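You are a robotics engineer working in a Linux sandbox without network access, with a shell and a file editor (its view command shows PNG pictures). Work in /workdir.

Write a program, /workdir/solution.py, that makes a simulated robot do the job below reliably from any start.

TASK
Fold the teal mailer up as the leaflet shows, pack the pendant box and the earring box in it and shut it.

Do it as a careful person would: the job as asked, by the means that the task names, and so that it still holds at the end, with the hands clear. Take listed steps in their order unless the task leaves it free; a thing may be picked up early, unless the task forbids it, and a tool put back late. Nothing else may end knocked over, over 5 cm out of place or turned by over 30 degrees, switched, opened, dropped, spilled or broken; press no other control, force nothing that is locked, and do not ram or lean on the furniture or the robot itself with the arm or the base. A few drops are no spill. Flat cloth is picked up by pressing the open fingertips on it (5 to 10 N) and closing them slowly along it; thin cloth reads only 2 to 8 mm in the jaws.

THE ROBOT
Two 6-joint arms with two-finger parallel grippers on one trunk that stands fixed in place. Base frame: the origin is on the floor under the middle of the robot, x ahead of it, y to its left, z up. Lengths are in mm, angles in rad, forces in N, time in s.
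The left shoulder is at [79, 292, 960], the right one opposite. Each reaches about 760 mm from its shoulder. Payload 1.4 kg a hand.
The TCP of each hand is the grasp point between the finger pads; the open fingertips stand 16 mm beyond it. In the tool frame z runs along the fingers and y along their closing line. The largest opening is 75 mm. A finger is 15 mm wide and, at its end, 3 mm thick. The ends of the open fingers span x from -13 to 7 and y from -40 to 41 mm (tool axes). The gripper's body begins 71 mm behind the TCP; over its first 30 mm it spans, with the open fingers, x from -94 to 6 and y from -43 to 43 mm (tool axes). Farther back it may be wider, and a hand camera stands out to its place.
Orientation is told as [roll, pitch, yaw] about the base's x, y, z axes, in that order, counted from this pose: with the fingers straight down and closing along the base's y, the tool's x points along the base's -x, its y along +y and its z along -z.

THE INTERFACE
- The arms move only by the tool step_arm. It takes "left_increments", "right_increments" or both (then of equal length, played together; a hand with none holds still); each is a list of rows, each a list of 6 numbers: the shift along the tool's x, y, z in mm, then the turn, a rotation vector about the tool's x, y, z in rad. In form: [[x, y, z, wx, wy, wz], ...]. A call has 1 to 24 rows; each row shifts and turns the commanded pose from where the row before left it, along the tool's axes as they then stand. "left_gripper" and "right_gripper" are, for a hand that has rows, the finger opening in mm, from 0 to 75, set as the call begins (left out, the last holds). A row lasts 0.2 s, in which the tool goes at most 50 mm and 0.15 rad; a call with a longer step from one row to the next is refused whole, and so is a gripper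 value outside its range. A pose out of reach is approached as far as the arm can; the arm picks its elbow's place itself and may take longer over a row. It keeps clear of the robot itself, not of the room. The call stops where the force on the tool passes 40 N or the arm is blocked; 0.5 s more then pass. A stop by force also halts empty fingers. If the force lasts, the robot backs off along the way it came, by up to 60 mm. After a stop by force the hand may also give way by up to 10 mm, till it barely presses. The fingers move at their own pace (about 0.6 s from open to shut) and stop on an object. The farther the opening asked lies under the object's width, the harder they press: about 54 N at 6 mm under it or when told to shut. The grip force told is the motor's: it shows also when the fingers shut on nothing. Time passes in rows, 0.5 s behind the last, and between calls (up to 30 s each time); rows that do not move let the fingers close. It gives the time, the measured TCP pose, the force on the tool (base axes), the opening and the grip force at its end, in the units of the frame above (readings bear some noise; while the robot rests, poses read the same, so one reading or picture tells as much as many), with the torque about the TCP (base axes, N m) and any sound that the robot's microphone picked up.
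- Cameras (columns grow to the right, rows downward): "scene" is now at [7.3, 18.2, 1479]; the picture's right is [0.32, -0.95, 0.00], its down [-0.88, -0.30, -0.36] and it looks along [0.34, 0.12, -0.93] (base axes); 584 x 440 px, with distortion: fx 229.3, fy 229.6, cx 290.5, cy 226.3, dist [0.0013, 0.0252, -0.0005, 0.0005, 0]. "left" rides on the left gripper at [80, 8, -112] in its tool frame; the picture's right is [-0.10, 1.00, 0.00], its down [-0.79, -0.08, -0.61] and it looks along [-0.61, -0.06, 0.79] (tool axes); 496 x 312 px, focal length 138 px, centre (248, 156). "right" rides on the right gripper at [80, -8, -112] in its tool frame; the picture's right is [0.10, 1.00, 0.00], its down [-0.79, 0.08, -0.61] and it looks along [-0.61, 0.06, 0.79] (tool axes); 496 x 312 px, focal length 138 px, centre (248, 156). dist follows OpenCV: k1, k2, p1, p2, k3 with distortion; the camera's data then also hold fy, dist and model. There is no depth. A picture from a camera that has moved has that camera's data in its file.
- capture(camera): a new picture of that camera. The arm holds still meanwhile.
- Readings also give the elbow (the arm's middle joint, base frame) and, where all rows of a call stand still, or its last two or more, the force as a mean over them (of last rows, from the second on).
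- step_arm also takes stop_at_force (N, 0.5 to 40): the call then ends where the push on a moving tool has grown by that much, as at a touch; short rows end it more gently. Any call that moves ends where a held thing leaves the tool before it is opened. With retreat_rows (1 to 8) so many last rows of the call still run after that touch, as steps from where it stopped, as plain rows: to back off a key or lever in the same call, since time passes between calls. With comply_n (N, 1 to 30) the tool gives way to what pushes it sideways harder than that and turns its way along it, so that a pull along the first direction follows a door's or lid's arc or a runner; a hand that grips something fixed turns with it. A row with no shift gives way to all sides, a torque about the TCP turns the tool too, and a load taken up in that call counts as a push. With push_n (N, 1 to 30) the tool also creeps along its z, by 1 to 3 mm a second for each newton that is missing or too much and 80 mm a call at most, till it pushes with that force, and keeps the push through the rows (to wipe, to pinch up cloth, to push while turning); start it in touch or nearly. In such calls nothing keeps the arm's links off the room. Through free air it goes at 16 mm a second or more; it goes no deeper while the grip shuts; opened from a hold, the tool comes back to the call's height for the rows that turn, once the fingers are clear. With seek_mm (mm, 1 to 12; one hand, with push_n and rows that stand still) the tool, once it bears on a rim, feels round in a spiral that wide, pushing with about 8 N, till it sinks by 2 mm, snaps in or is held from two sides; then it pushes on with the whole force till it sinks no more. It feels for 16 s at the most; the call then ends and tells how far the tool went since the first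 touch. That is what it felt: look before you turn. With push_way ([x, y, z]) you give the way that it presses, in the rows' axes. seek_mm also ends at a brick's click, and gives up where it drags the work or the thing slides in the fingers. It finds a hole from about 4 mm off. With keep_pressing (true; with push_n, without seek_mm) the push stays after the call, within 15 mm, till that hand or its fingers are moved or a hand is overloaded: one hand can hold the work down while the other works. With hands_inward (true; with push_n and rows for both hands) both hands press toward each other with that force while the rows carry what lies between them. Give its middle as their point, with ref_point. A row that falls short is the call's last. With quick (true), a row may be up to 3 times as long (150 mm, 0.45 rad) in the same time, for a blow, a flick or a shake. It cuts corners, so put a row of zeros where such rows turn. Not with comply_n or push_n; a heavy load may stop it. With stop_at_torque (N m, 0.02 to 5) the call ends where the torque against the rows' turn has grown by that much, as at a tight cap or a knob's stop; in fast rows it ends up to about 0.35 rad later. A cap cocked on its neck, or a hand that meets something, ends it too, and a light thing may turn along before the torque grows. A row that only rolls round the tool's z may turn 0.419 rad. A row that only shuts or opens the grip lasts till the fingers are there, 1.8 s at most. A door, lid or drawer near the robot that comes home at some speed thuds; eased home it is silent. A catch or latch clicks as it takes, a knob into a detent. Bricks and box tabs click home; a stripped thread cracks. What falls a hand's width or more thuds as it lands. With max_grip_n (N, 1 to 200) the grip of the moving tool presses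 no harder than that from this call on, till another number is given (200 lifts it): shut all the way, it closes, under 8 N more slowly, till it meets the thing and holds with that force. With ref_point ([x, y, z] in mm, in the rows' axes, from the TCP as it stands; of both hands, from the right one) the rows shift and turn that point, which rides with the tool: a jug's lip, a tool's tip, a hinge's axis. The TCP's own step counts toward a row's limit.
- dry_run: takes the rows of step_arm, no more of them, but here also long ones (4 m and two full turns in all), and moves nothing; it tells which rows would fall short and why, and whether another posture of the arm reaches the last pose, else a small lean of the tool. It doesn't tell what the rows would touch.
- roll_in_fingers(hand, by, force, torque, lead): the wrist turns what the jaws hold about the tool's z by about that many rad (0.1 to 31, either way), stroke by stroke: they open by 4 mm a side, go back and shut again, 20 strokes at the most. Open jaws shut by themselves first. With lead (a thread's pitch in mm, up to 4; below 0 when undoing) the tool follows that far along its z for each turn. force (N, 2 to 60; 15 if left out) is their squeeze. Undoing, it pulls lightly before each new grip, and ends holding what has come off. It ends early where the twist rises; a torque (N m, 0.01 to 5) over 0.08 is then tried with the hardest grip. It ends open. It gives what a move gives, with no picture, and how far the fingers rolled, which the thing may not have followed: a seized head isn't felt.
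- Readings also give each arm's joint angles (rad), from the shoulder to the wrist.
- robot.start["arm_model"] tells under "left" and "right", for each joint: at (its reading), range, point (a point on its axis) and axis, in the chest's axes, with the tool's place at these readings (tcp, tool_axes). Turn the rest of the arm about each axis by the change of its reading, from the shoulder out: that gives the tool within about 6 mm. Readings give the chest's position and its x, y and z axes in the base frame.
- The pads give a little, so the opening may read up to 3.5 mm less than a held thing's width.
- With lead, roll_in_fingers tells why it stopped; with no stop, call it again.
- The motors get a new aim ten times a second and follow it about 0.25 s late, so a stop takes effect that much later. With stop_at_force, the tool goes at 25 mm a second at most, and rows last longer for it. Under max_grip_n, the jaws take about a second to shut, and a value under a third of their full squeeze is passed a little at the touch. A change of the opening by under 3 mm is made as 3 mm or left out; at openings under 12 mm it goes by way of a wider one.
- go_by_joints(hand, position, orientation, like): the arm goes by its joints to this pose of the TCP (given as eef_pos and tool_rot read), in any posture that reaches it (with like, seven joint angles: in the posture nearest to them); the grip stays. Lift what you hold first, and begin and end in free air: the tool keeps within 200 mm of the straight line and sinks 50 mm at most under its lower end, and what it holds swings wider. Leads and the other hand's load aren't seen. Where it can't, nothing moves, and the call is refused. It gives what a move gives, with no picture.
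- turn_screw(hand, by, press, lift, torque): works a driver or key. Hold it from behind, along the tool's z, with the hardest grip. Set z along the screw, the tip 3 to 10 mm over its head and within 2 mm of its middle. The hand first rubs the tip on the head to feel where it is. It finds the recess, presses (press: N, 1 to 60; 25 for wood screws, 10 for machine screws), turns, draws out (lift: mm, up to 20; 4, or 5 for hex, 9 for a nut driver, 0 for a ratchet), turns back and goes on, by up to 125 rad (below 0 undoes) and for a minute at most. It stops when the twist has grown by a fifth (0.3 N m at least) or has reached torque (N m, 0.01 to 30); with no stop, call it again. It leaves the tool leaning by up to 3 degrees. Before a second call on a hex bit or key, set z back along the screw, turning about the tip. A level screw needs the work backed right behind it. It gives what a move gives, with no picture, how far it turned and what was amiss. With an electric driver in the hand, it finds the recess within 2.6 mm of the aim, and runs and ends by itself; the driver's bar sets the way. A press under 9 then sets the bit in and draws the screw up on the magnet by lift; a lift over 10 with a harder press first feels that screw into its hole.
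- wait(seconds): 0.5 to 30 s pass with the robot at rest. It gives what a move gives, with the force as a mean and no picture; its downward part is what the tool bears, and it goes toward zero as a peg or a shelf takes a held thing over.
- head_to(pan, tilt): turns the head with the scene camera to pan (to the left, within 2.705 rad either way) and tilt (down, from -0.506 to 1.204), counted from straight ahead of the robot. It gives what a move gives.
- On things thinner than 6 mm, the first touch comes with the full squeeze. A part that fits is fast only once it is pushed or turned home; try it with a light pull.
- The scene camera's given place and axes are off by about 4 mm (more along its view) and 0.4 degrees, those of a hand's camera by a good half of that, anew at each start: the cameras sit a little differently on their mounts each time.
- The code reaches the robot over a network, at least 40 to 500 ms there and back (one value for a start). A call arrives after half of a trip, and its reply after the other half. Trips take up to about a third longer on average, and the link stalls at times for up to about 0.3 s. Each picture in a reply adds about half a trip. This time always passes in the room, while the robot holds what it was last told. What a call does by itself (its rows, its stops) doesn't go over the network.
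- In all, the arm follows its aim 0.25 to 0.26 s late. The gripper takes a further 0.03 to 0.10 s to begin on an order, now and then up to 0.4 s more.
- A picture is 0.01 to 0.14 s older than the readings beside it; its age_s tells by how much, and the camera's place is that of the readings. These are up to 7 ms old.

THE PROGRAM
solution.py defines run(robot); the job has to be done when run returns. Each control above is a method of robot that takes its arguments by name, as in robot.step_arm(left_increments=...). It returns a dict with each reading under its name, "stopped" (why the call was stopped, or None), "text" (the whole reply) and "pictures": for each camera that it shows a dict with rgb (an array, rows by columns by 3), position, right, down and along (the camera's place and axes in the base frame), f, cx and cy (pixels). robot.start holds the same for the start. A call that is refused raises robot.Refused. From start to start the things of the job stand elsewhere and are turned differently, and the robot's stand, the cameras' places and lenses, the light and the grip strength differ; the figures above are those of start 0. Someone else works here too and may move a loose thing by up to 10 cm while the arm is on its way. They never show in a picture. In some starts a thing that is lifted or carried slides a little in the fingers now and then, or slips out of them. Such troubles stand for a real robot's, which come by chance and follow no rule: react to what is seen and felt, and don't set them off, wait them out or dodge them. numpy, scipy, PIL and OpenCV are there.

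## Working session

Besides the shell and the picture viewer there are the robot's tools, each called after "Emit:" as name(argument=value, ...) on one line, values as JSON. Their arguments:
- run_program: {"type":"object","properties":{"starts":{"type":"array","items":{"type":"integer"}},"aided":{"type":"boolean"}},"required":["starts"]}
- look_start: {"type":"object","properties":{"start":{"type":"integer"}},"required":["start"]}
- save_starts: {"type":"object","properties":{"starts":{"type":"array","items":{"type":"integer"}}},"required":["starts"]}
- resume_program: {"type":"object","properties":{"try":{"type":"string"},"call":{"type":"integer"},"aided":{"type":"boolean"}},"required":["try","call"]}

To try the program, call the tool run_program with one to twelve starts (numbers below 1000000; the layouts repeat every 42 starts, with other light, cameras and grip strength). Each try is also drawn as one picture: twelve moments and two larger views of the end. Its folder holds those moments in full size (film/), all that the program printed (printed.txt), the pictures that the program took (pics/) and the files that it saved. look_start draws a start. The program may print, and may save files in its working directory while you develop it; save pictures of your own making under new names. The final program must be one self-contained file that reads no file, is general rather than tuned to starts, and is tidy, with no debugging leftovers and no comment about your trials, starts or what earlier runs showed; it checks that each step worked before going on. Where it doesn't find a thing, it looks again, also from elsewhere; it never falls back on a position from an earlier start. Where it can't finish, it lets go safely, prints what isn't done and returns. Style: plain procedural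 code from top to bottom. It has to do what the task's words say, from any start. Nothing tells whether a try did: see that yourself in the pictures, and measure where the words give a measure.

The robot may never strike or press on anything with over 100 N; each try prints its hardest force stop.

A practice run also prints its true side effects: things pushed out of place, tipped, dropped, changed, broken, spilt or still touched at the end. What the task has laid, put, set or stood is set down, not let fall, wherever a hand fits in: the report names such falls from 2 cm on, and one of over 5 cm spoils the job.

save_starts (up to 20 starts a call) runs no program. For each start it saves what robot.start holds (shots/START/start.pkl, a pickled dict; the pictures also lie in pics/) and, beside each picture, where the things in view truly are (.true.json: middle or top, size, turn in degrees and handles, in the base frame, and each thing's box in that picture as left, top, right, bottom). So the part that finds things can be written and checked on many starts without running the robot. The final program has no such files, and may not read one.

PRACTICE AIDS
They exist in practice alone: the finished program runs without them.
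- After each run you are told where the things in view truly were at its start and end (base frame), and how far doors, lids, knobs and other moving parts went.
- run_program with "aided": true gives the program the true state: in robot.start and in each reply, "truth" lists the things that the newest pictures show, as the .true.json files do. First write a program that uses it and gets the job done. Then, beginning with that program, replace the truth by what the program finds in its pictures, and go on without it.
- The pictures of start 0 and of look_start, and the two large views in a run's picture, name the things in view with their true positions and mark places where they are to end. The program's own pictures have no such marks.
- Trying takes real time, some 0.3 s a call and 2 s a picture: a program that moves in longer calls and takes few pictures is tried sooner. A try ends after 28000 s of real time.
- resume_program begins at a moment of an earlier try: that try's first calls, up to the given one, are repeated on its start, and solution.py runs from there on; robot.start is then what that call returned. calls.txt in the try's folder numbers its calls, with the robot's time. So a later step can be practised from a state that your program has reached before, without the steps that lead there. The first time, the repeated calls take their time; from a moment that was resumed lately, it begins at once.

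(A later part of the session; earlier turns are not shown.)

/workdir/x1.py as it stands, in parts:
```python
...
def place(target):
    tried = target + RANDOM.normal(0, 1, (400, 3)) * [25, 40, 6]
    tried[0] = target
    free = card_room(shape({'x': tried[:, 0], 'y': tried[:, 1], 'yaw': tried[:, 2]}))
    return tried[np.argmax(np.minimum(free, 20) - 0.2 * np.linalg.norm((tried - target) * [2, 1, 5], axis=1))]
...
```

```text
truly, parts that move: teal mailer left inner wall turns from 90 (shut) to 0 (open) degrees: -0 at the start, -0 to -0 on the way, -0 at the end; teal mailer left wall top turns from 90 (shut) to 0 (open) degrees: -0 at the start, -0 to -0 on the way, -0 at the end; teal mailer left outer wall turns from 90 (shut) to 0 (open) degrees: -0 at the start, -0 to -0 on the way, -0 at the end; teal mailer left back ear turns from 90 (shut) to 0 (open) degrees: 0 at the start, 0 to 0 on the way, 0 at the end; teal mailer left front ear turns from 90 (shut) to 0 (open) degrees: -0 at the start, -0 to -0 on the way, -0 at the end; teal mailer left lid wing turns from 90 (shut) to 0 (open) degrees: 0 at the start, 0 to 0 on the way, 0 at the end; teal mailer front wall turns from 90 (shut) to 0 (open) degrees: 0 at the start, 0 to 0 on the way, 0 at the end; teal mailer back wall turns from 90 (shut) to 0 (open) degrees: -0 at the start, -0 to -0 on the way, -0 at the end

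start 37: the program ran to its end; ended at 115 s after 65 calls; force stops 0; side effects: none; picture: runs/078_start37/film.png
truly, at the start (base frame, mm): teal mailer middle [380.0, 134.0, 741.0], turned -12.0 degrees; pendant box middle [635.0, -24.0, 762.0], turned 120.0 degrees; teal mailer inside top [381.0, 138.0, 743.0], turned -12.0 degrees; earring box middle [555.0, -64.0, 761.0], turned 120.0 degrees; teal mailer back wall middle [398.0, 216.0, 741.0], turned to -0.0 degrees (shut 90.0, open 0.0); teal mailer left back ear middle [287.0, 238.0, 741.0], turned to 0.0 degrees (shut 90.0, open 0.0); teal mailer left outer wall middle [258.0, 161.0, 741.0], turned to -0.0 degrees (shut 90.0, open 0.0); teal mailer left wall top middle [224.0, 169.0, 741.0], turned to -0.0 degrees (shut 90.0, open 0.0); teal mailer lid middle [415.0, 295.0, 741.0], turned to -0.0 degrees (shut 90.0, open 0.0); teal mailer front wall middle [362.0, 54.0, 741.0], turned to 0.0 degrees (shut 90.0, open 0.0); teal mailer left lid wing middle [312.0, 317.0, 741.0], turned to 0.0 degrees (shut 90.0, open 0.0); teal mailer left front ear middle [253.0, 79.0, 741.0], turned to -0.0 degrees (shut 90.0, open 0.0); teal mailer right back ear middle [507.0, 190.0, 741.0], turned to 0.0 degrees (shut 90.0, open 0.0); teal mailer left inner wall middle [191.0, 176.0, 741.0], turned to -0.0 degrees (shut 90.0, open 0.0); teal mailer right outer wall middle [502.0, 108.0, 741.0], turned to -0.0 degrees (shut 90.0, open 0.0); teal mailer right lid wing middle [518.0, 273.0, 741.0], turned to 0.0 degrees (shut 90.0, open 0.0)
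truly, at the end (base frame, mm): teal mailer middle [380.0, 134.0, 741.0], turned -12.0 degrees; pendant box middle [523.0, -61.0, 762.0], turned 119.0 degrees; teal mailer inside top [381.0, 138.0, 743.0], turned -12.0 degrees; earring box middle [623.0, -178.0, 749.0], turned 100.0 degrees; teal mailer left lid wing middle [312.0, 317.0, 741.0], turned to 0.0 degrees (shut 90.0, open 0.0); teal mailer left back ear middle [287.0, 238.0, 741.0], turned to 0.0 degrees (shut 90.0, open 0.0); teal mailer lid middle [415.0, 295.0, 741.0], turned to -0.0 degrees (shut 90.0, open 0.0); teal mailer tuck flap middle [432.0, 371.0, 741.0], turned to -0.0 degrees (shut 90.0, open 0.0); teal mailer back wall middle [398.0, 216.0, 741.0], turned to -0.0 degrees (shut 90.0, open 0.0); teal mailer left outer wall middle [258.0, 161.0, 741.0], turned to -0.0 degrees (shut 90.0, open 0.0); teal mailer left wall top middle [224.0, 169.0, 741.0], turned to -0.0 degrees (shut 90.0, open 0.0); teal mailer left inner wall middle [191.0, 176.0, 741.0], turned to -0.0 degrees (shut 90.0, open 0.0); teal mailer right lid wing middle [518.0, 273.0, 741.0], turned to 0.0 degrees (shut 90.0, open 0.0); teal mailer right back ear middle [507.0, 190.0, 741.0], turned to 0.0 degrees (shut 90.0, open 0.0); teal mailer left front ear middle [253.0, 79.0, 741.0], turned to -0.0 degrees (shut 90.0, open 0.0); teal mailer front wall middle [362.0, 54.0, 741.0], turned to 0.0 degrees (shut 90.0, open 0.0)
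truly, parts that move: teal mailer back wall turns from 90 (shut) to 0 (open) degrees: -0 at the start, -0 to -0 on the way, -0 at the end; teal mailer left back ear turns from 90 (shut) to 0 (open) degrees: 0 at the start, 0 to 0 on the way, 0 at the end; teal mailer left outer wall turns from 90 (shut) to 0 (open) degrees: -0 at the start, -0 to -0 on the way, -0 at the end; teal mailer left wall top turns from 90 (shut) to 0 (open) degrees: -0 at the start, -0 to -0 on the way, -0 at the end; teal mailer lid turns from 90 (shut) to 0 (open) degrees: -0 at the start, -0 to -0 on the way, -0 at the end; teal mailer front wall turns from 90 (shut) to 0 (open) degrees: 0 at the start, 0 to 0 on the way, 0 at the end; teal mailer left lid wing turns from 90 (shut) to 0 (open) degrees: 0 at the start, 0 to 0 on the way, 0 at the end; teal mailer left front ear turns from 90 (shut) to 0 (open) degrees: -0 at the start, -0 to -0 on the way, -0 at the end

start 4: the program ran to its end; ended at 143 s after 71 calls; force stops 0; side effects: none; picture: runs/078_start4/film.png
truly, at the start (base frame, mm): teal mailer middle [350.0, 74.0, 741.0], turned -48.0 degrees; pendant box middle [696.0, -38.0, 762.0], turned 166.0 degrees; teal mailer inside top [353.0, 76.0, 743.0], turned -48.0 degrees; earring box middle [670.0, -124.0, 761.0], turned 166.0 degrees; teal mailer left outer wall middle [266.0, 167.0, 741.0], turned to -0.0 degrees (shut 90.0, open 0.0); teal mailer left back ear middle [335.0, 212.0, 741.0], turned to 0.0 degrees (shut 90.0, open 0.0); teal mailer back wall middle [412.0, 129.0, 741.0], turned to -0.0 degrees (shut 90.0, open 0.0); teal mailer left wall top middle [243.0, 193.0, 741.0], turned to -0.0 degrees (shut 90.0, open 0.0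); teal mailer left front ear middle [214.0, 103.0, 741.0], turned to -0.0 degrees (shut 90.0, open 0.0); teal mailer front wall middle [288.0, 18.0, 741.0], turned to 0.0 degrees (shut 90.0, open 0.0); teal mailer right front ear middle [364.0, -65.0, 741.0], turned to -0.0 degrees (shut 90.0, open 0.0); teal mailer left inner wall middle [220.0, 218.0, 741.0], turned to -0.0 degrees (shut 90.0, open 0.0); teal mailer left lid wing middle [402.0, 261.0, 741.0], turned to 0.0 degrees (shut 90.0, open 0.0); teal mailer lid middle [472.0, 183.0, 741.0], turned to -0.0 degrees (shut 90.0, open 0.0); teal mailer right outer wall middle [433.0, -20.0, 741.0], turned to -0.0 degrees (shut 90.0, open 0.0); teal mailer right back ear middle [485.0, 44.0, 741.0], turned to 0.0 degrees (shut 90.0, open 0.0)
truly, at the end (base frame, mm): teal mailer middle [350.0, 74.0, 741.0], turned -48.0 degrees; pendant box middle [372.0, 54.0, 753.0], turned -58.0 degrees; teal mailer inside top [353.0, 76.0, 743.0], turned -48.0 degrees; earring box middle [575.0, -224.0, 749.0], turned -151.0 degrees; teal mailer left back ear middle [335.0, 212.0, 742.0], turned to 0.0 degrees (shut 90.0, open 0.0); teal mailer left lid wing middle [402.0, 261.0, 741.0], turned to 0.0 degrees (shut 90.0, open 0.0); teal mailer left inner wall middle [220.0, 218.0, 742.0], turned to -0.0 degrees (shut 90.0, open 0.0); teal mailer left wall top middle [243.0, 193.0, 742.0], turned to -0.0 degrees (shut 90.0, open 0.0); teal mailer left outer wall middle [266.0, 167.0, 742.0], turned to 0.0 degrees (shut 90.0, open 0.0); teal mailer lid middle [472.0, 183.0, 741.0], turned to -0.0 degrees (shut 90.0, open 0.0); teal mailer back wall middle [412.0, 129.0, 741.0], turned to 0.0 degrees (shut 90.0, open 0.0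); teal mailer left front ear middle [214.0, 103.0, 741.0], turned to 0.0 degrees (shut 90.0, open 0.0); teal mailer tuck flap middle [530.0, 235.0, 741.0], turned to -0.0 degrees (shut 90.0, open 0.0); teal mailer right front ear middle [364.0, -65.0, 741.0], turned to 0.0 degrees (shut 90.0, open 0.0); mailer leaflet middle [620.0, 424.0, 873.0], turned -48.0 degrees; teal mailer right inner wall middle [479.0, -71.0, 742.0], turned to -0.0 degrees (shut 90.0, open 0.0)
truly, parts that move: teal mailer left outer wall turns from 90 (shut) to 0 (open) degrees: -0 at the start, -0 to -0 on the way, 0 at the end; teal mailer left back ear turns from 90 (shut) to 0 (open) degrees: 0 at the start, 0 to 0 on the way, 0 at the end; teal mailer back wall turns from 90 (shut) to 0 (open) degrees: -0 at the start, -0 to -0 on the way, 0 at the end; teal mailer left wall top turns from 90 (shut) to 0 (open) degrees: -0 at the start, -0 to -0 on the way, -0 at the end; teal mailer left front ear turns from 90 (shut) to 0 (open) degrees: -0 at the start, -0 to -0 on the way, 0 at the end; teal mailer front wall turns from 90 (shut) to 0 (open) degrees: 0 at the start, 0 to 0 on the way, 0 at the end; teal mailer right front ear turns from 90 (shut) to 0 (open) degrees: -0 at the start, -0 to -0 on the way, 0 at the end; teal mailer left inner wall turns from 90 (shut) to 0 (open) degrees: -0 at the start, -0 to -0 on the way, -0 at the end

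start 3: the program ran to its end; ended at 108 s after 52 calls; force stops 0; side effects: none; picture: runs/078_start3/film.png
truly, at the start (base frame, mm): teal mailer middle [360.0, 166.0, 741.0], turned -58.0 degrees; pendant box middle [304.0, -175.0, 762.0], turned -125.0 degrees; teal mailer inside top [364.0, 168.0, 743.0], turned -58.0 degrees; earring box middle [375.0, -231.0, 761.0], turned -125.0 degrees; teal mailer front wall middle [291.0, 122.0, 741.0], turned to 0.0 degrees (shut 90.0, open 0.0); order board middle [340.0, -203.0, 746.0], turned -128.0 degrees; teal mailer left front ear middle [231.0, 217.0, 741.0], turned to -0.0 degrees (shut 90.0, open 0.0); teal mailer right front ear middle [352.0, 27.0, 741.0], turned to -0.0 degrees (shut 90.0, open 0.0); teal mailer left outer wall middle [293.0, 272.0, 741.0], turned to -0.0 degrees (shut 90.0, open 0.0); teal mailer left wall top middle [275.0, 301.0, 741.0], turned to -0.0 degrees (shut 90.0, open 0.0); teal mailer back wall middle [431.0, 210.0, 741.0], turned to -0.0 degrees (shut 90.0, open 0.0); teal mailer left back ear middle [369.0, 305.0, 741.0], turned to 0.0 degrees (shut 90.0, open 0.0); teal mailer right inner wall middle [464.0, 2.0, 741.0], turned to -0.0 degrees (shut 90.0, open 0.0); teal mailer left inner wall middle [257.0, 330.0, 741.0], turned to -0.0 degrees (shut 90.0, open 0.0); teal mailer right wall top middle [446.0, 31.0, 741.0], turned to -0.0 degrees (shut 90.0, open 0.0); teal mailer right outer wall middle [427.0, 60.0, 741.0], turned to -0.0 degrees (shut 90.0, open 0.0)
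truly, at the end (base frame, mm): teal mailer middle [360.0, 166.0, 741.0], turned -58.0 degrees; pendant box middle [484.0, -152.0, 750.0], turned 111.0 degrees; teal mailer inside top [364.0, 168.0, 743.0], turned -58.0 degrees; earring box middle [357.0, -207.0, 761.0], turned -126.0 degrees; order board middle [340.0, -203.0, 746.0], turned -128.0 degrees; teal mailer left wall top middle [275.0, 301.0, 741.0], turned to -0.0 degrees (shut 90.0, open 0.0); teal mailer left inner wall middle [257.0, 330.0, 741.0], turned to -0.0 degrees (shut 90.0, open 0.0); teal mailer left outer wall middle [293.0, 272.0, 741.0], turned to -0.0 degrees (shut 90.0, open 0.0); teal mailer left back ear middle [369.0, 305.0, 741.0], turned to 0.0 degrees (shut 90.0, open 0.0); teal mailer right inner wall middle [464.0, 2.0, 741.0], turned to -0.0 degrees (shut 90.0, open 0.0); teal mailer left front ear middle [231.0, 217.0, 741.0], turned to -0.0 degrees (shut 90.0, open 0.0); teal mailer right front ear middle [352.0, 27.0, 741.0], turned to -0.0 degrees (shut 90.0, open 0.0); teal mailer left lid wing middle [443.0, 343.0, 741.0], turned to 0.0 degrees (shut 90.0, open 0.0); teal mailer right wall top middle [446.0, 31.0, 741.0], turned to -0.0 degrees (shut 90.0, open 0.0); teal mailer back wall middle [431.0, 210.0, 741.0], turned to -0.0 degrees (shut 90.0, open 0.0); teal mailer right outer wall middle [427.0, 60.0, 741.0], turned to -0.0 degrees (shut 90.0, open 0.0)
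truly, parts that move: teal mailer front wall turns from 90 (shut) to 0 (open) degrees: 0 at the start, 0 to 0 on the way, 0 at the end; teal mailer left front ear turns from 90 (shut) to 0 (open) degrees: -0 at the start, -0 to -0 on the way, -0 at the end; teal mailer right front ear turns from 90 (shut) to 0 (open) degrees: -0 at the start, -0 to -0 on the way, -0 at the end; teal mailer left outer wall turns from 90 (shut) to 0 (open) degrees: -0 at the start, -0 to -0 on the way, -0 at the end; teal mailer left wall top turns from 90 (shut) to 0 (open) degrees: -0 at the start, -0 to -0 on the way, -0 at the end; teal mailer back wall turns from 90 (shut) to 0 (open) degrees: -0 at the start, -0 to -0 on the way, -0 at the end; teal mailer left back ear turns from 90 (shut) to 0 (open) degrees: 0 at the start, 0 to 0 on the way, 0 at the end; teal mailer right inner wall turns from 90 (shut) to 0 (open) degrees: -0 at the start, -0 to -0 on the way, -0 at the end

start 29: the program ran to its end; ended at 85 s after 45 calls; force stops 0; side effects: none; picture: runs/078_start29/film.png
truly, at the start (base frame, mm): teal mailer middle [448.0, 69.0, 741.0], turned -51.0 degrees; pendant box middle [745.0, -151.0, 762.0], turned 116.0 degrees; teal mailer inside top [451.0, 72.0, 743.0], turned -51.0 degrees; earring box middle [662.0, -186.0, 761.0], turned 116.0 degrees; teal mailer left front ear middle [314.0, 106.0, 741.0], turned to -0.0 degrees (shut 90.0, open 0.0); teal mailer left outer wall middle [370.0, 167.0, 741.0], turned to -0.0 degrees (shut 90.0, open 0.0); teal mailer left wall top middle [348.0, 194.0, 741.0], turned to -0.0 degrees (shut 90.0, open 0.0); teal mailer front wall middle [384.0, 17.0, 741.0], turned to 0.0 degrees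 (shut 90.0, open 0.0); teal mailer left inner wall middle [326.0, 220.0, 741.0], turned to -0.0 degrees (shut 90.0, open 0.0); teal mailer right front ear middle [455.0, -69.0, 741.0], turned to -0.0 degrees (shut 90.0, open 0.0); teal mailer left back ear middle [441.0, 208.0, 741.0], turned to 0.0 degrees (shut 90.0, open 0.0); teal mailer back wall middle [513.0, 122.0, 741.0], turned to -0.0 degrees (shut 90.0, open 0.0); teal mailer right outer wall middle [527.0, -28.0, 741.0], turned to -0.0 degrees (shut 90.0, open 0.0); teal mailer right wall top middle [549.0, -55.0, 741.0], turned to -0.0 degrees (shut 90.0, open 0.0); teal mailer right inner wall middle [570.0, -81.0, 741.0], turned to -0.0 degrees (shut 90.0, open 0.0); teal mailer left lid wing middle [510.0, 254.0, 741.0], turned to 0.0 degrees (shut 90.0, open 0.0)
truly, at the end (base frame, mm): teal mailer middle [448.0, 69.0, 741.0], turned -51.0 degrees; pendant box middle [744.0, -151.0, 762.0], turned 116.0 degrees; teal mailer inside top [451.0, 72.0, 743.0], turned -51.0 degrees; earring box middle [662.0, -186.0, 761.0], turned 116.0 degrees; teal mailer left inner wall middle [326.0, 220.0, 741.0], turned to -0.0 degrees (shut 90.0, open 0.0); teal mailer left wall top middle [348.0, 194.0, 741.0], turned to -0.0 degrees (shut 90.0, open 0.0); teal mailer left outer wall middle [370.0, 167.0, 741.0], turned to -0.0 degrees (shut 90.0, open 0.0); teal mailer left back ear middle [441.0, 208.0, 741.0], turned to 0.0 degrees (shut 90.0, open 0.0); teal mailer left front ear middle [314.0, 106.0, 741.0], turned to -0.0 degrees (shut 90.0, open 0.0); teal mailer left lid wing middle [510.0, 254.0, 741.0], turned to 0.0 degrees (shut 90.0, open 0.0); teal mailer back wall middle [513.0, 122.0, 741.0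], turned to -0.0 degrees (shut 90.0, open 0.0); teal mailer right front ear middle [455.0, -69.0, 741.0], turned to -0.0 degrees (shut 90.0, open 0.0); teal mailer front wall middle [384.0, 17.0, 741.0], turned to 0.0 degrees (shut 90.0, open 0.0); teal mailer lid middle [576.0, 173.0, 741.0], turned to -0.0 degrees (shut 90.0, open 0.0); teal mailer tuck flap middle [636.0, 222.0, 741.0], turned to -0.0 degrees (shut 90.0, open 0.0); teal mailer right inner wall middle [570.0, -81.0, 741.0], turned to -0.0 degrees (shut 90.0, open 0.0)
truly, parts that move: teal mailer left front ear turns from 90 (shut) to 0 (open) degrees: -0 at the start, -0 to -0 on the way, -0 at the end; teal mailer left outer wall turns from 90 (shut) to 0 (open) degrees: -0 at the start, -0 to -0 on the way, -0 at the end; teal mailer left wall top turns from 90 (shut) to 0 (open) degrees: -0 at the start, -0 to -0 on the way, -0 at the end; teal mailer front wall turns from 90 (shut) to 0 (open) degrees: 0 at the start, 0 to 0 on the way, 0 at the end; teal mailer left inner wall turns from 90 (shut) to 0 (open) degrees: -0 at the start, -0 to -0 on the way, -0 at the end; teal mailer right front ear turns from 90 (shut) to 0 (open) degrees: -0 at the start, -0 to -0 on the way, -0 at the end; teal mailer left back ear turns from 90 (shut) to 0 (open) degrees: 0 at the start, 0 to 0 on the way, 0 at the end; teal mailer back wall turns from 90 (shut) to 0 (open) degrees: -0 at the start, -0 to -0 on the way, -0 at the end

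start 22: the program ran to its end; ended at 131 s after 81 calls; force stops 0; side effects: none; picture: runs/078_start22/film.png
truly, at the start (base frame, mm): teal mailer middle [389.0, 6.0, 741.0], turned -57.0 degrees; pendant box middle [726.0, -259.0, 762.0], turned 72.0 degrees; teal mailer inside top [392.0, 8.0, 743.0], turned -57.0 degrees; earring box middle [642.0, -227.0, 761.0], turned 72.0 degrees; nail brush middle [185.0, 751.0, 917.0], turned -45.0 degrees; teal mailer left inner wall middle [284.0, 169.0, 741.0], turned to -0.0 degrees (shut 90.0, open 0.0); teal mailer left wall top middle [302.0, 140.0, 741.0], turned to -0.0 degrees (shut 90.0, open 0.0); teal mailer left back ear middle [396.0, 145.0, 741.0], turned to 0.0 degrees (shut 90.0, open 0.0); teal mailer left lid wing middle [470.0, 183.0, 741.0], turned to 0.0 degrees (shut 90.0, open 0.0); teal mailer left outer wall middle [321.0, 111.0, 741.0], turned to -0.0 degrees (shut 90.0, open 0.0); teal mailer left front ear middle [259.0, 56.0, 741.0], turned to -0.0 degrees (shut 90.0, open 0.0)
truly, at the end (base frame, mm): teal mailer middle [389.0, 6.0, 741.0], turned -57.0 degrees; pendant box middle [409.0, -28.0, 753.0], turned 123.0 degrees; teal mailer inside top [392.0, 8.0, 743.0], turned -57.0 degrees; earring box middle [368.0, 42.0, 752.0], turned -146.0 degrees; teal mailer left inner wall middle [284.0, 169.0, 742.0], turned to -0.0 degrees (shut 90.0, open 0.0); teal mailer left wall top middle [302.0, 140.0, 742.0], turned to -0.0 degrees (shut 90.0, open 0.0); teal mailer right front ear middle [381.0, -133.0, 742.0], turned to 0.0 degrees (shut 90.0, open 0.0); teal mailer left back ear middle [396.0, 145.0, 742.0], turned to 0.0 degrees (shut 90.0,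 open 0.0); teal mailer left outer wall middle [321.0, 111.0, 742.0], turned to 0.0 degrees (shut 90.0, open 0.0); teal mailer left lid wing middle [470.0, 183.0, 742.0], turned to 0.0 degrees (shut 90.0, open 0.0); teal mailer right inner wall middle [494.0, -157.0, 742.0], turned to -0.0 degrees (shut 90.0, open 0.0); teal mailer right wall top middle [475.0, -129.0, 742.0], turned to -0.0 degrees (shut 90.0, open 0.0); teal mailer right outer wall middle [456.0, -99.0, 742.0], turned to 0.0 degrees (shut 90.0, open 0.0); teal mailer left front ear middle [259.0, 56.0, 742.0], turned to 0.0 degrees (shut 90.0, open 0.0); teal mailer front wall middle [319.0, -39.0, 742.0], turned to 0.0 degrees (shut 90.0, open 0.0); teal mailer back wall middle [459.0, 51.0, 742.0], turned to 0.0 degrees (shut 90.0, open 0.0)
truly, parts that move: teal mailer left inner wall turns from 90 (shut) to 0 (open) degrees: -0 at the start, -0 to -0 on the way, -0 at the end; teal mailer left wall top turns from 90 (shut) to 0 (open) degrees: -0 at the start, -0 to -0 on the way, -0 at the end; teal mailer left back ear turns from 90 (shut) to 0 (open) degrees: 0 at the start, 0 to 0 on the way, 0 at the end; teal mailer left lid wing turns from 90 (shut) to 0 (open) degrees: 0 at the start, 0 to 0 on the way, 0 at the end; teal mailer left outer wall turns from 90 (shut) to 0 (open) degrees: -0 at the start, -0 to -0 on the way, 0 at the end; teal mailer left front ear turns from 90 (shut) to 0 (open) degrees: -0 at the start, -0 to -0 on the way, 0 at the end; teal mailer back wall turns from 90 (shut) to 0 (open) degrees: -0 at the start, -0 to -0 on the way, 0 at the end; teal mailer lid turns from 90 (shut) to 0 (open) degrees: -0 at the start, -0 to -0 on the way, -0 at the end

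start 33: the program ran to its end; ended at 92 s after 51 calls; force stops 0; side effects: none; picture: runs/078_start33/film.png
truly, at the start (base frame, mm): teal mailer middle [357.0, 122.0, 741.0], turned -47.0 degrees; pendant box middle [653.0, -26.0, 762.0], turned 148.0 degrees; teal mailer inside top [360.0, 125.0, 743.0], turned -47.0 degrees; earring box middle [602.0, -99.0, 761.0], turned 148.0 degrees; teal mailer front wall middle [297.0, 65.0, 741.0], turned to 0.0 degrees (shut 90.0, open 0.0); teal mailer left outer wall middle [271.0, 213.0, 741.0], turned to -0.0 degrees (shut 90.0, open 0.0); teal mailer left front ear middle [220.0, 148.0, 741.0], turned to -0.0 degrees (shut 90.0, open 0.0); teal mailer left wall top middle [247.0, 238.0, 741.0], turned to -0.0 degrees (shut 90.0, open 0.0); teal mailer back wall middle [417.0, 179.0, 741.0], turned to -0.0 degrees (shut 90.0, open 0.0); teal mailer left back ear middle [339.0, 260.0, 741.0], turned to 0.0 degrees (shut 90.0, open 0.0); teal mailer left inner wall middle [224.0, 263.0, 741.0], turned to -0.0 degrees (shut 90.0, open 0.0); teal mailer right front ear middle [375.0, -16.0, 741.0], turned to -0.0 degrees (shut 90.0, open 0.0); teal mailer right outer wall middle [443.0, 31.0, 741.0], turned to -0.0 degrees (shut 90.0, open 0.0); teal mailer right back ear middle [494.0, 96.0, 741.0], turned to 0.0 degrees (shut 90.0, open 0.0); teal mailer left lid wing middle [404.0, 311.0, 741.0], turned to 0.0 degrees (shut 90.0, open 0.0); teal mailer lid middle [476.0, 235.0, 741.0], turned to -0.0 degrees (shut 90.0, open 0.0)
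truly, at the end (base frame, mm): teal mailer middle [357.0, 122.0, 741.0], turned -47.0 degrees; pendant box middle [653.0, -26.0, 762.0], turned 148.0 degrees; teal mailer inside top [360.0, 125.0, 743.0], turned -47.0 degrees; teal mailer left back ear middle [339.0, 260.0, 741.0], turned to 0.0 degrees (shut 90.0, open 0.0); teal mailer left inner wall middle [224.0, 263.0, 741.0], turned to -0.0 degrees (shut 90.0, open 0.0); teal mailer left wall top middle [247.0, 238.0, 741.0], turned to -0.0 degrees (shut 90.0, open 0.0); teal mailer left outer wall middle [271.0, 213.0, 741.0], turned to -0.0 degrees (shut 90.0, open 0.0); teal mailer left lid wing middle [404.0, 311.0, 741.0], turned to 0.0 degrees (shut 90.0, open 0.0); teal mailer back wall middle [417.0, 179.0, 741.0], turned to -0.0 degrees (shut 90.0, open 0.0); teal mailer left front ear middle [220.0, 148.0, 741.0], turned to -0.0 degrees (shut 90.0, open 0.0); teal mailer lid middle [476.0, 235.0, 741.0], turned to -0.0 degrees (shut 90.0, open 0.0); teal mailer tuck flap middle [533.0, 289.0, 741.0], turned to -0.0 degrees (shut 90.0, open 0.0); teal mailer front wall middle [297.0, 65.0, 741.0], turned to 0.0 degrees (shut 90.0, open 0.0); mailer leaflet middle [579.0, 465.0, 873.0], turned -42.0 degrees; teal mailer right back ear middle [494.0, 96.0, 741.0], turned to 0.0 degrees (shut 90.0, open 0.0); teal mailer right lid wing middle [548.0, 159.0, 741.0], turned to 0.0 degrees (shut 90.0, open 0.0)
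truly, parts that move: teal mailer front wall turns from 90 (shut) to 0 (open) degrees: 0 at the start, 0 to 0 on the way, 0 at the end; teal mailer left outer wall turns from 90 (shut) to 0 (open) degrees: -0 at the start, -0 to -0 on the way, -0 at the end; teal mailer left front ear turns from 90 (shut) to 0 (open) degrees: -0 at the start, -0 to -0 on the way, -0 at the end; teal mailer left wall top turns from 90 (shut) to 0 (open) degrees: -0 at the start, -0 to -0 on the way, -0 at the end; teal mailer back wall turns from 90 (shut) to 0 (open) degrees: -0 at the start, -0 to -0 on the way, -0 at the end; teal mailer left back ear turns from 90 (shut) to 0 (open) degrees: 0 at the start, 0 to 0 on the way, 0 at the end; teal mailer left inner wall turns from 90 (shut) to 0 (open) degrees: -0 at the start, -0 to -0 on the way, -0 at the end; teal mailer right front ear turns from 90 (shut) to 0 (open) degrees: -0 at the start, -0 to -0 on the way, -0 at the end

start 34: the program ran to its end; ended at 72 s after 31 calls; force stops 0; side effects: none; picture: runs/078_start34/film.png
truly, at the start (base frame, mm): teal mailer middle [409.0, 157.0, 741.0], turned -18.0 degrees; pendant box middle [639.0, -91.0, 762.0], turned -50.0 degrees; teal mailer inside top [410.0, 160.0, 743.0], turned -18.0 degrees; earring box middle [711.0, -37.0, 761.0], turned -50.0 degrees; teal mailer left outer wall middle [290.0, 195.0, 741.0], turned to -0.0 degrees (shut 90.0, open 0.0); teal mailer left back ear middle [327.0, 269.0, 741.0], turned to 0.0 degrees (shut 90.0, open 0.0); teal mailer left wall top middle [257.0, 206.0, 741.0], turned to -0.0 degrees (shut 90.0, open 0.0); teal mailer back wall middle [435.0, 236.0, 741.0], turned to -0.0 degrees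 (shut 90.0, open 0.0); teal mailer left inner wall middle [225.0, 217.0, 741.0], turned to -0.0 degrees (shut 90.0, open 0.0); teal mailer left front ear middle [276.0, 114.0, 741.0], turned to -0.0 degrees (shut 90.0, open 0.0); teal mailer left lid wing middle [360.0, 345.0, 741.0], turned to 0.0 degrees (shut 90.0, open 0.0); teal mailer front wall middle [383.0, 78.0, 741.0], turned to 0.0 degrees (shut 90.0, open 0.0); teal mailer lid middle [460.0, 313.0, 741.0], turned to -0.0 degrees (shut 90.0, open 0.0); teal mailer right back ear middle [541.0, 199.0, 741.0], turned to 0.0 degrees (shut 90.0, open 0.0); teal mailer right outer wall middle [528.0, 118.0, 741.0], turned to -0.0 degrees (shut 90.0, open 0.0); teal mailer tuck flap middle [484.0, 387.0, 741.0], turned to -0.0 degrees (shut 90.0, open 0.0)
truly, at the end (base frame, mm): teal mailer middle [409.0, 157.0, 741.0], turned -18.0 degrees; pendant box middle [639.0, -91.0, 762.0], turned -50.0 degrees; teal mailer inside top [410.0, 160.0, 743.0], turned -18.0 degrees; earring box middle [711.0, -37.0, 761.0], turned -50.0 degrees; teal mailer left back ear middle [327.0, 269.0, 741.0], turned to 0.0 degrees (shut 90.0, open 0.0); teal mailer left lid wing middle [360.0, 345.0, 741.0], turned to 0.0 degrees (shut 90.0, open 0.0); teal mailer left wall top middle [257.0, 206.0, 741.0], turned to -0.0 degrees (shut 90.0, open 0.0); teal mailer left outer wall middle [290.0, 195.0, 741.0], turned to -0.0 degrees (shut 90.0, open 0.0); teal mailer left inner wall middle [225.0, 217.0, 741.0], turned to -0.0 degrees (shut 90.0, open 0.0); teal mailer back wall middle [435.0, 236.0, 741.0], turned to -0.0 degrees (shut 90.0, open 0.0); teal mailer lid middle [460.0, 313.0, 741.0], turned to -0.0 degrees (shut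 90.0, open 0.0); teal mailer tuck flap middle [484.0, 387.0, 741.0], turned to -0.0 degrees (shut 90.0, open 0.0); teal mailer left front ear middle [276.0, 114.0, 741.0], turned to -0.0 degrees (shut 90.0, open 0.0); teal mailer front wall middle [383.0, 78.0, 741.0], turned to 0.0 degrees (shut 90.0, open 0.0); teal mailer right lid wing middle [560.0, 280.0, 741.0], turned to 0.0 degrees (shut 90.0, open 0.0); teal mailer right back ear middle [541.0, 199.0, 741.0], turned to 0.0 degrees (shut 90.0, open 0.0)
truly, parts that move: teal mailer left outer wall turns from 90 (shut) to 0 (open) degrees: -0 at the start, -0 to -0 on the way, -0 at the end; teal mailer left back ear turns from 90 (shut) to 0 (open) degrees: 0 at the start, 0 to 0 on the way, 0 at the end; teal mailer left wall top turns from 90 (shut) to 0 (open) degrees: -0 at the start, -0 to -0 on the way, -0 at the end; teal mailer back wall turns from 90 (shut) to 0 (open) degrees: -0 at the start, -0 to -0 on the way, -0 at the end; teal mailer left inner wall turns from 90 (shut) to 0 (open) degrees: -0 at the start, -0 to -0 on the way, -0 at the end; teal mailer left front ear turns from 90 (shut) to 0 (open) degrees: -0 at the start, -0 to -0 on the way, -0 at the end; teal mailer left lid wing turns from 90 (shut) to 0 (open) degrees: 0 at the start, 0 to 0 on the way, 0 at the end; teal mailer front wall turns from 90 (shut) to 0 (open) degrees: 0 at the start, 0 to 0 on the way, 0 at the end

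start 2: the program ran to its end; ended at 116 s after 62 calls; force stops 0; side effects: parcel earrings is still touched; picture: runs/078_start2/film.png
truly, at the start (base frame, mm): teal mailer middle [351.0, 150.0, 741.0], turned -73.0 degrees; pendant box middle [373.0, -235.0, 762.0], turned -94.0 degrees; teal mailer inside top [355.0, 151.0, 743.0], turned -73.0 degrees; earring box middle [462.0, -246.0, 761.0], turned -94.0 degrees; teal mailer front wall middle [272.0, 126.0, 741.0], turned to 0.0 degrees (shut 90.0, open 0.0); teal mailer right front ear middle [305.0, 18.0, 741.0], turned to -0.0 degrees (shut 90.0, open 0.0); teal mailer right outer wall middle [387.0, 30.0, 741.0], turned to -0.0 degrees (shut 90.0, open 0.0); teal mailer back wall middle [431.0, 173.0, 741.0], turned to -0.0 degrees (shut 90.0, open 0.0); teal mailer right wall top middle [397.0, -4.0, 741.0], turned to -0.0 degrees (shut 90.0, open 0.0); teal mailer left front ear middle [241.0, 234.0, 741.0], turned to -0.0 degrees (shut 90.0, open 0.0); teal mailer right inner wall middle [407.0, -36.0, 741.0], turned to -0.0 degrees (shut 90.0, open 0.0); teal mailer right back ear middle [462.0, 65.0, 741.0], turned to 0.0 degrees (shut 90.0, open 0.0); order board middle [417.0, -240.0, 746.0], turned -97.0 degrees; teal mailer left outer wall middle [315.0, 269.0, 741.0], turned to -0.0 degrees (shut 90.0, open 0.0); teal mailer left back ear middle [397.0, 281.0, 741.0], turned to 0.0 degrees (shut 90.0, open 0.0); teal mailer left wall top middle [305.0, 303.0, 741.0], turned to -0.0 degrees (shut 90.0, open 0.0)
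truly, at the end (base frame, mm): teal mailer middle [351.0, 150.0, 741.0], turned -73.0 degrees; pendant box middle [500.0, -362.0, 750.0], turned 99.0 degrees; teal mailer inside top [355.0, 151.0, 743.0], turned -73.0 degrees; earring box middle [477.0, -342.0, 839.0], turned -108.0 degrees; order board middle [417.0, -240.0, 746.0], turned -97.0 degrees; teal mailer left inner wall middle [296.0, 335.0, 741.0], turned to -0.0 degrees (shut 90.0, open 0.0); teal mailer left wall top middle [305.0, 303.0, 741.0], turned to -0.0 degrees (shut 90.0, open 0.0); teal mailer left outer wall middle [315.0, 269.0, 741.0], turned to -0.0 degrees (shut 90.0, open 0.0); teal mailer left front ear middle [241.0, 234.0, 741.0], turned to -0.0 degrees (shut 90.0, open 0.0); teal mailer left back ear middle [397.0, 281.0, 741.0], turned to 0.0 degrees (shut 90.0, open 0.0); teal mailer left lid wing middle [479.0, 297.0, 741.0], turned to 0.0 degrees (shut 90.0, open 0.0); teal mailer front wall middle [272.0, 126.0, 741.0], turned to 0.0 degrees (shut 90.0, open 0.0); teal mailer back wall middle [431.0, 173.0, 741.0], turned to -0.0 degrees (shut 90.0, open 0.0); teal mailer right inner wall middle [407.0, -36.0, 741.0], turned to -0.0 degrees (shut 90.0, open 0.0); teal mailer lid middle [509.0, 197.0, 741.0], turned to -0.0 degrees (shut 90.0, open 0.0); teal mailer right wall top middle [397.0, -4.0, 741.0], turned to -0.0 degrees (shut 90.0, open 0.0)
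truly, parts that move: teal mailer front wall turns from 90 (shut) to 0 (open) degrees: 0 at the start, 0 to 0 on the way, 0 at the end; teal mailer right front ear turns from 90 (shut) to 0 (open) degrees: -0 at the start, -0 to -0 on the way, -0 at the end; teal mailer right outer wall turns from 90 (shut) to 0 (open) degrees: -0 at the start, -0 to -0 on the way, -0 at the end; teal mailer back wall turns from 90 (shut) to 0 (open) degrees: -0 at the start, -0 to -0 on the way, -0 at the end; teal mailer right wall top turns from 90 (shut) to 0 (open) degrees: -0 at the start, -0 to -0 on the way, -0 at the end; teal mailer left front ear turns from 90 (shut) to 0 (open) degrees: -0 at the start, -0 to -0 on the way, -0 at the end; teal mailer right inner wall turns from 90 (shut) to 0 (open) degrees: -0 at the start, -0 to -0 on the way, -0 at the end; teal mailer right back ear turns from 90 (shut) to 0 (open) degrees: 0 at the start, 0 to 0 on the way, 0 at the end

start 13: the program ran to its end; ended at 139 s after 72 calls; force stops 0; side effects: none; picture: runs/078_start13/film.png
truly, at the start (base frame, mm): teal mailer middle [375.0, 57.0, 741.0], turned -65.0 degrees; pendant box middle [712.0, -126.0, 762.0], turned 7.0 degrees; teal mailer inside top [378.0, 58.0, 743.0], turned -65.0 degrees; earring box middle [706.0, -36.0, 761.0], turned 7.0 degrees; teal mailer left outer wall middle [321.0, 170.0, 741.0], turned to -0.0 degrees (shut 90.0, open 0.0); teal mailer left front ear middle [253.0, 123.0, 741.0], turned to -0.0 degrees (shut 90.0, open 0.0); teal mailer left wall top middle [306.0, 201.0, 741.0], turned to -0.0 degrees (shut 90.0, open 0.0); teal mailer left inner wall middle [292.0, 232.0, 741.0], turned to -0.0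 degrees (shut 90.0, open 0.0); teal mailer left back ear middle [400.0, 193.0, 741.0], turned to 0.0 degrees (shut 90.0, open 0.0); teal mailer front wall middle [300.0, 21.0, 741.0], turned to 0.0 degrees (shut 90.0, open 0.0); teal mailer back wall middle [450.0, 92.0, 741.0], turned to -0.0 degrees (shut 90.0, open 0.0); teal mailer left lid wing middle [478.0, 222.0, 741.0], turned to 0.0 degrees (shut 90.0, open 0.0); teal mailer lid middle [523.0, 127.0, 741.0], turned to -0.0 degrees (shut 90.0, open 0.0); teal mailer right front ear middle [349.0, -80.0, 741.0], turned to -0.0 degrees (shut 90.0, open 0.0); teal mailer right outer wall middle [428.0, -57.0, 741.0], turned to -0.0 degrees (shut 90.0, open 0.0); teal mailer right back ear middle [496.0, -10.0, 741.0], turned to 0.0 degrees (shut 90.0, open 0.0)
truly, at the end (base frame, mm): teal mailer middle [375.0, 57.0, 741.0], turned -65.0 degrees; pendant box middle [366.0, 79.0, 753.0], turned 115.0 degrees; teal mailer inside top [378.0, 58.0, 743.0], turned -65.0 degrees; earring box middle [397.0, 18.0, 752.0], turned 115.0 degrees; teal mailer left inner wall middle [292.0, 232.0, 741.0], turned to -0.0 degrees (shut 90.0, open 0.0); teal mailer left wall top middle [306.0, 201.0, 741.0], turned to -0.0 degrees (shut 90.0, open 0.0); teal mailer left outer wall middle [321.0, 170.0, 741.0], turned to 0.0 degrees (shut 90.0, open 0.0); teal mailer left back ear middle [400.0, 193.0, 741.0], turned to 0.0 degrees (shut 90.0, open 0.0); teal mailer left front ear middle [253.0, 123.0, 741.0], turned to -0.0 degrees (shut 90.0, open 0.0); teal mailer left lid wing middle [478.0, 222.0, 741.0], turned to 0.0 degrees (shut 90.0, open 0.0); teal mailer right front ear middle [349.0, -80.0, 741.0], turned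 to 0.0 degrees (shut 90.0, open 0.0); mailer leaflet middle [604.0, 427.0, 873.0], turned -44.0 degrees; teal mailer right inner wall middle [457.0, -119.0, 741.0], turned to -0.0 degrees (shut 90.0, open 0.0); teal mailer back wall middle [450.0, 92.0, 741.0], turned to 0.0 degrees (shut 90.0, open 0.0); teal mailer right wall top middle [443.0, -88.0, 741.0], turned to -0.0 degrees (shut 90.0, open 0.0); teal mailer lid middle [523.0, 127.0, 741.0], turned to -0.0 degrees (shut 90.0, open 0.0)
truly, parts that move: teal mailer left outer wall turns from 90 (shut) to 0 (open) degrees: -0 at the start, -0 to -0 on the way, 0 at the end; teal mailer left front ear turns from 90 (shut) to 0 (open) degrees: -0 at the start, -0 to -0 on the way, -0 at the end; teal mailer left wall top turns from 90 (shut) to 0 (open) degrees: -0 at the start, -0 to -0 on the way, -0 at the end; teal mailer left inner wall turns from 90 (shut) to 0 (open) degrees: -0 at the start, -0 to -0 on the way, -0 at the end; teal mailer left back ear turns from 90 (shut) to 0 (open) degrees: 0 at the start, 0 to 0 on the way, 0 at the end; teal mailer front wall turns from 90 (shut) to 0 (open) degrees: 0 at the start, 0 to 0 on the way, 0 at the end; teal mailer back wall turns from 90 (shut) to 0 (open) degrees: -0 at the start, -0 to -0 on the way, 0 at the end; teal mailer left lid wing turns from 90 (shut) to 0 (open) degrees: 0 at the start, 0 to 0 on the way, 0 at the end
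```

```bash
cd /workdir
for n in 39 1 20 37 4 3 29 22 33 34 2 13; do echo "--- $n"; grep -v '^  File\|^    \S\|^  *[~^]\|Traceback\|seat\|look\|==\|truth' runs/078_start$n/out.txt | cut -c1-130; done
```

```text
--- 39
  78.2 grip earring box 9.7 [  3.2  -0.3 -41.   -0.1  -0. ]
  78.2 place 6.4 [ 642.7 -209.   749. ]
  92.6 pick earring box [ 2.  -0.4  1.2] [-3.5, -1.7, -0.1] 46.6 26.2
 102.3 put earring box [-1.4 -2.4 -3.1] [-4.5, -0.9, 2.6] 46.6
 106.2 grip pendant box -771.8 [3.9 0.1 0.6 0.  0. ]
 106.2 drag pendant box 11.9 [ 35.4 121.3   0. ]
 119.5 drag pendant box [712.7 -32.4 773.1] [713.6 -33.1 774.8] [-1.2, -0.6, 8.8]
 123.8    got [577.8 -67.1 754.9] [590.4 -61.  774.8] [3.2, 0.6, 1.6]
 127.4 grip pendant box -4.4 [  3.2  24.  -50.    9.5  -0.4]
 127.4 place 15.0 [432.2  50.4 754.8]
 146.8 pick pendant box [3.8 2.1 3.2] [-0.8, 0.5, 2.6] 56.0 27.7
 165.1 put pendant box [-2.6 -3.6  1.5] [0.8, -3.3, 8.1] 52.7
 175.0 END real 157 cpu 7
--- 1
  57.8 grip earring box 9.8 [  4.    1.  -37.8  -0.   -0. ]
  57.8 place 8.8 [ 602.9 -271.4  749. ]
  69.3 pick earring box [2.  1.6 1.1] [2.3, 1.1, 3.9] 46.7 26.7
  78.0 put earring box [-2.3  0.2 -0.8] [-0.8, 0.3, 1.3] 46.7
  81.6 grip pendant box -767.3 [ 4.   0.2 -0.6 -0.   0. ]
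  81.6 drag pendant box 12.3 [-26.2 124.4   0. ]
  92.4 drag pendant box [ 715.5 -147.5  773.7] [ 716.6 -149.   774.5] [-3.2, -0.6, 7.3]
  96.7    got [ 575.2 -181.1  755.5] [ 592.7 -177.4  774.5] [3.8, 0.3, 1.5]
  99.8 grip pendant box 5.1 [  3.7 -23.2  39.3   0.    0.7]
  99.8 place 15.3 [399.8   3.7 756.8]
 116.4 pick pendant box [ 1.5  0.9 -0.4] [3.3, -0.8, 3.4] 56.4 29.8
 135.0 put pendant box [-1.4 -1.3 -1.1] [-2.6, 0.5, 3.2] 56.3
 143.5 END real 145 cpu 7
--- 20
  73.8 grip pendant box 4.5 [  0.2  23.  -50.    0.9  -0.7]
  73.8 grip earring box -213.2 [ 3.5 12.1 50.   7.4  0.9]
  73.8 drag earring box 10.8 [-39.  -28.9   0. ]
  88.9 drag earring box [ 762.7 -215.2  770.8] [ 764.7 -214.1  774.5] [-0.7, -0.9, 7.8]
  91.5    got [ 707.3 -193.   755.6] [ 719.6 -196.4  774.5] [3.9, 0.4, 1.2]
  95.5 grip earring box -214.6 [ 3.4 11.2 50.   6.6  1. ]
 102.3 END real 99 cpu 5
--- 37
  65.2 grip earring box 10.0 [  4.    0.  -26.4  -0.1  -0. ]
  65.2 place 5.9 [ 625.  -179.5  749. ]
  77.2 pick earring box [ 3.5  2.  -0.1] [-2.6, -1.1, 1.3] 46.3 29.7
  86.9 put earring box [-0.4 -2.3 -0.7] [-4.3, -1.2, 1.8] 46.3
  90.5 grip pendant box -771.3 [ 3.5 -0.3  0.   0.  -0. ]
  90.5 drag pendant box 12.8 [ 28.8 116.8   0. ]
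 100.9 drag pendant box [631.6 -26.5 768.8] [635.  -23.8 773.8] [-0.3, -1.4, 8.2]
 105.0    got [516.2 -62.7 769.2] [519.5 -57.3 773.8] [4.7, 1.5, 3.5]
 108.3 grip pendant box 9.3 [ 0.8 -0.1 -1.  -5.9  0. ]
 114.2 END real 107 cpu 7
--- 4
  74.5 grip earring box 9.0 [  2.9   0.3 -47.6   0.3  -0. ]
  74.5 place 2.5 [ 577.3 -223.4  749. ]
  88.3 pick earring box [-0.6  0.8  0.4] [-3.5, -1.6, 2.0] 46.7 26.2
  98.8 put earring box [-4.7 -1.2 -3.7] [-2.4, -1.9, 3.1] 46.7
 102.7 grip pendant box 4.3 [  2.9  22.2 -49.5  -0.   -0.7]
 102.7 place 14.9 [367.1  46.9 755.3]
 116.4 pick pendant box [0.7 1.  1.6] [1.9, 0.8, 1.8] 54.4 27.4
 131.2 put pendant box [-0.9 -1.7 -2.6] [3.4, -1.4, 4.2] 52.8
 141.9 END real 141 cpu 6
--- 3
  68.3 grip pendant box 10.4 [ 2.2  0.2 -0.2 -0.1  0. ]
  68.3 place 12.5 [ 487.3 -151.8  750. ]
  81.0 pick pendant box [ 1.4  2.9 -0.9] [1.1, -0.3, 2.9] 50.4 28.0
  95.7 put pendant box [-0.1 -1.4  1. ] [0.0, -0.1, 5.3] 50.4
  99.7 grip earring box 10.3 [  2.7   0.9 -11.3   0.    0. ]
  99.7 place 13.4 [ 508.8 -267.6  749. ]
<run_path>.Trouble: the earring box has been moved
 106.7 END real 101 cpu 5
--- 29
  64.9 grip earring box 9.7 [  3.3  -0.9 -40.1  -0.    0. ]
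  64.9 grip pendant box -768.8 [ 2.5 -0.2  2.8  0.   0.1]
  64.9 drag pendant box 12.0 [39.3 31.2  0. ]
  75.6 drag pendant box [ 745.2 -148.9  774.9] [ 745.1 -150.9  774.3] [0.3, -0.1, 8.8]
  77.8    got [ 688.7 -129.8  758.2] [ 699.9 -129.2  774.3] [2.5, 0.4, 3.0]
  80.7 grip pendant box -768.8 [ 3.7  0.2 -1.   0.1  0. ]
  84.7 END real 82 cpu 5
--- 22
  57.7 grip earring box 9.7 [  3.   -0.7 -38.9  -0.1  -0. ]
  57.7 place 16.7 [364.1  38.7 752. ]
  68.0 pick earring box [2.5 0.5 0.2] [-3.0, -0.5, 2.2] 46.5 28.9
  80.2 put earring box [-0.  -1.1 -0.8] [-1.3, -1.5, 1.9] 46.5
  83.6 grip pendant box -66.4 [  3.6 -19.6  45.3   7.2   1. ]
  83.6 drag pendant box 12.4 [-25.2 121.8   0. ]
  97.3 drag pendant box [ 722.5 -261.4  769.9] [ 726.  -259.3  773.8] [1.9, 1.0, 5.9]
 101.3    got [ 597.9 -245.1  769.9] [ 602.3 -245.6  773.8] [4.3, -1.1, 3.6]
 104.2 grip pendant box 11.3 [ 2.2  0.  25.7  3.3  0. ]
 104.2 place 16.6 [405.8 -24.3 753. ]
 114.0 pick pendant box [ 4.7 -0.1  2. ] [0.4, 0.2, 0.3] 50.7 29.1
 123.6 put pendant box [-0.6 -1.1  1.3] [-2.4, -2.3, 6.7] 50.7
 130.8 END real 143 cpu 7
--- 33
  62.4 grip earring box 9.7 [  4.   -0.1 -37.1   0.1   0.1]
  62.4 place 1.3 [ 650.  -231.1  749. ]
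  73.6 pick earring box [5.4 1.4 0.6] [-3.2, 0.1, 0.1] 46.4 30.4
  83.9 put earring box [-2.2  0.5 -0.1] [-4.6, -0.7, 0.6] 46.4
  87.4 grip pendant box 5.7 [  2.9  23.7 -50.    0.   -0.8]
  91.5 END real 101 cpu 6
--- 34
  68.0 grip pendant box 6.5 [ 3.5 16.6 42.2 -0.1  0.6]
  68.0 grip earring box 4.4 [  1.3 -13.2 -50.   -1.   -0.9]
  68.0 END real 66 cpu 4
--- 2
  70.6 grip pendant box 10.3 [  3.8   0.1 -15.3  -0.   -0. ]
  70.6 place 12.7 [ 500.3 -394.   750. ]
  82.0 pick pendant box [ 0.5  1.1 -0.3] [0.8, -0.3, 2.8] 50.4 27.5
  96.7 put pendant box [ 0.6 18.2  3.1] [0.1, 16.0, 15.2] 50.4
 100.3 grip earring box 10.4 [ 0.   0.1  1.2 -0.1 -0. ]
 100.3 place 12.4 [ 473.7 -478.6  749. ]
 111.7 pick earring box [ 1.6  1.2 -0.3] [1.3, -1.0, 0.7] 46.5 25.3
 115.5 stopped: stopped in row 7 (right hand): the arm was blocked (forearm on something outside); the commanded pose is now the m
<run_path>.Trouble: a hand met something
 115.5 END real 108 cpu 5
--- 13
  67.5 grip pendant box 8.7 [  0.1   0.1 -50.   -0.1  -0.3]
  67.5 place 15.8 [356.9  91.9 755.5]
  81.3 pick pendant box [ 0.6  2.6 -0.7] [-5.8, -1.3, 1.7] 50.5 28.9
  95.8 put pendant box [-0.4 -6.3 -2.2] [0.1, 0.3, 0.9] 50.5
  99.7 grip earring box 5.2 [  0.8   6.6 -50.    0.   -1. ]
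  99.7 place 15.7 [389.8  25.2 753.7]
 115.6 pick earring box [-2.  -0.2 -0.9] [-1.7, -1.3, 1.3] 46.4 29.6
 129.2 put earring box [ 1.4 -0.7 -0.3] [0.5, 0.2, 0.3] 46.4
 137.9 END real 134 cpu 6
```

```bash
cd /workdir && ls runs/078_start2/ runs/078_start2/pics | head -30; cat mont.py; python3 mont.py 4 0.6 0.8 runs/078_start{2,3,39,22}/pics/00[1-6]_{left,right}.png
```

```text
runs/078_start2/:
calls.txt
film
film.png
log.pkl
out.txt
pics
printed.txt
solution.py
state_62.pkl
texts.txt

runs/078_start2/pics:
000_left.json
000_left.png
000_right.json
000_right.png
000_scene.json
000_scene.png
004_left.json
004_left.png
005_right.json
005_right.png
006_scene.json
006_scene.png
010_left.json
010_left.png
011_right.json
011_right.png
012_scene.json
import sys,cv2,numpy as np,glob
def mont(files,out,cols=3,sc=1.0,gamma=1.0):
    ims=[]
    for f in files:
        i=cv2.imread(f)
        i=(255*(i/255.)**gamma).astype(np.uint8)
        i=cv2.resize(i,None,fx=sc,fy=sc,interpolation=cv2.INTER_CUBIC if sc>1 else cv2.INTER_AREA)
        cv2.putText(i,f.split('/')[-1][:-4],(3,14),0,.5,(0,255,255),1); ims.append(i)
    H=max(i.shape[0] for i in ims);W=max(i.shape[1] for i in ims)
    rows=(len(ims)+cols-1)//cols
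    M=np.zeros((rows*H,cols*W,3),np.uint8)
    for k,i in enumerate(ims): M[k//cols*H:k//cols*H+i.shape[0],k%cols*W:k%cols*W+i.shape[1]]=i
    cv2.imwrite(out,M)
if __name__=='__main__':
    mont(sys.argv[4:],'/workdir/tmp/a.png',int(sys.argv[1]),float(sys.argv[2]),float(sys.argv[3]))
```

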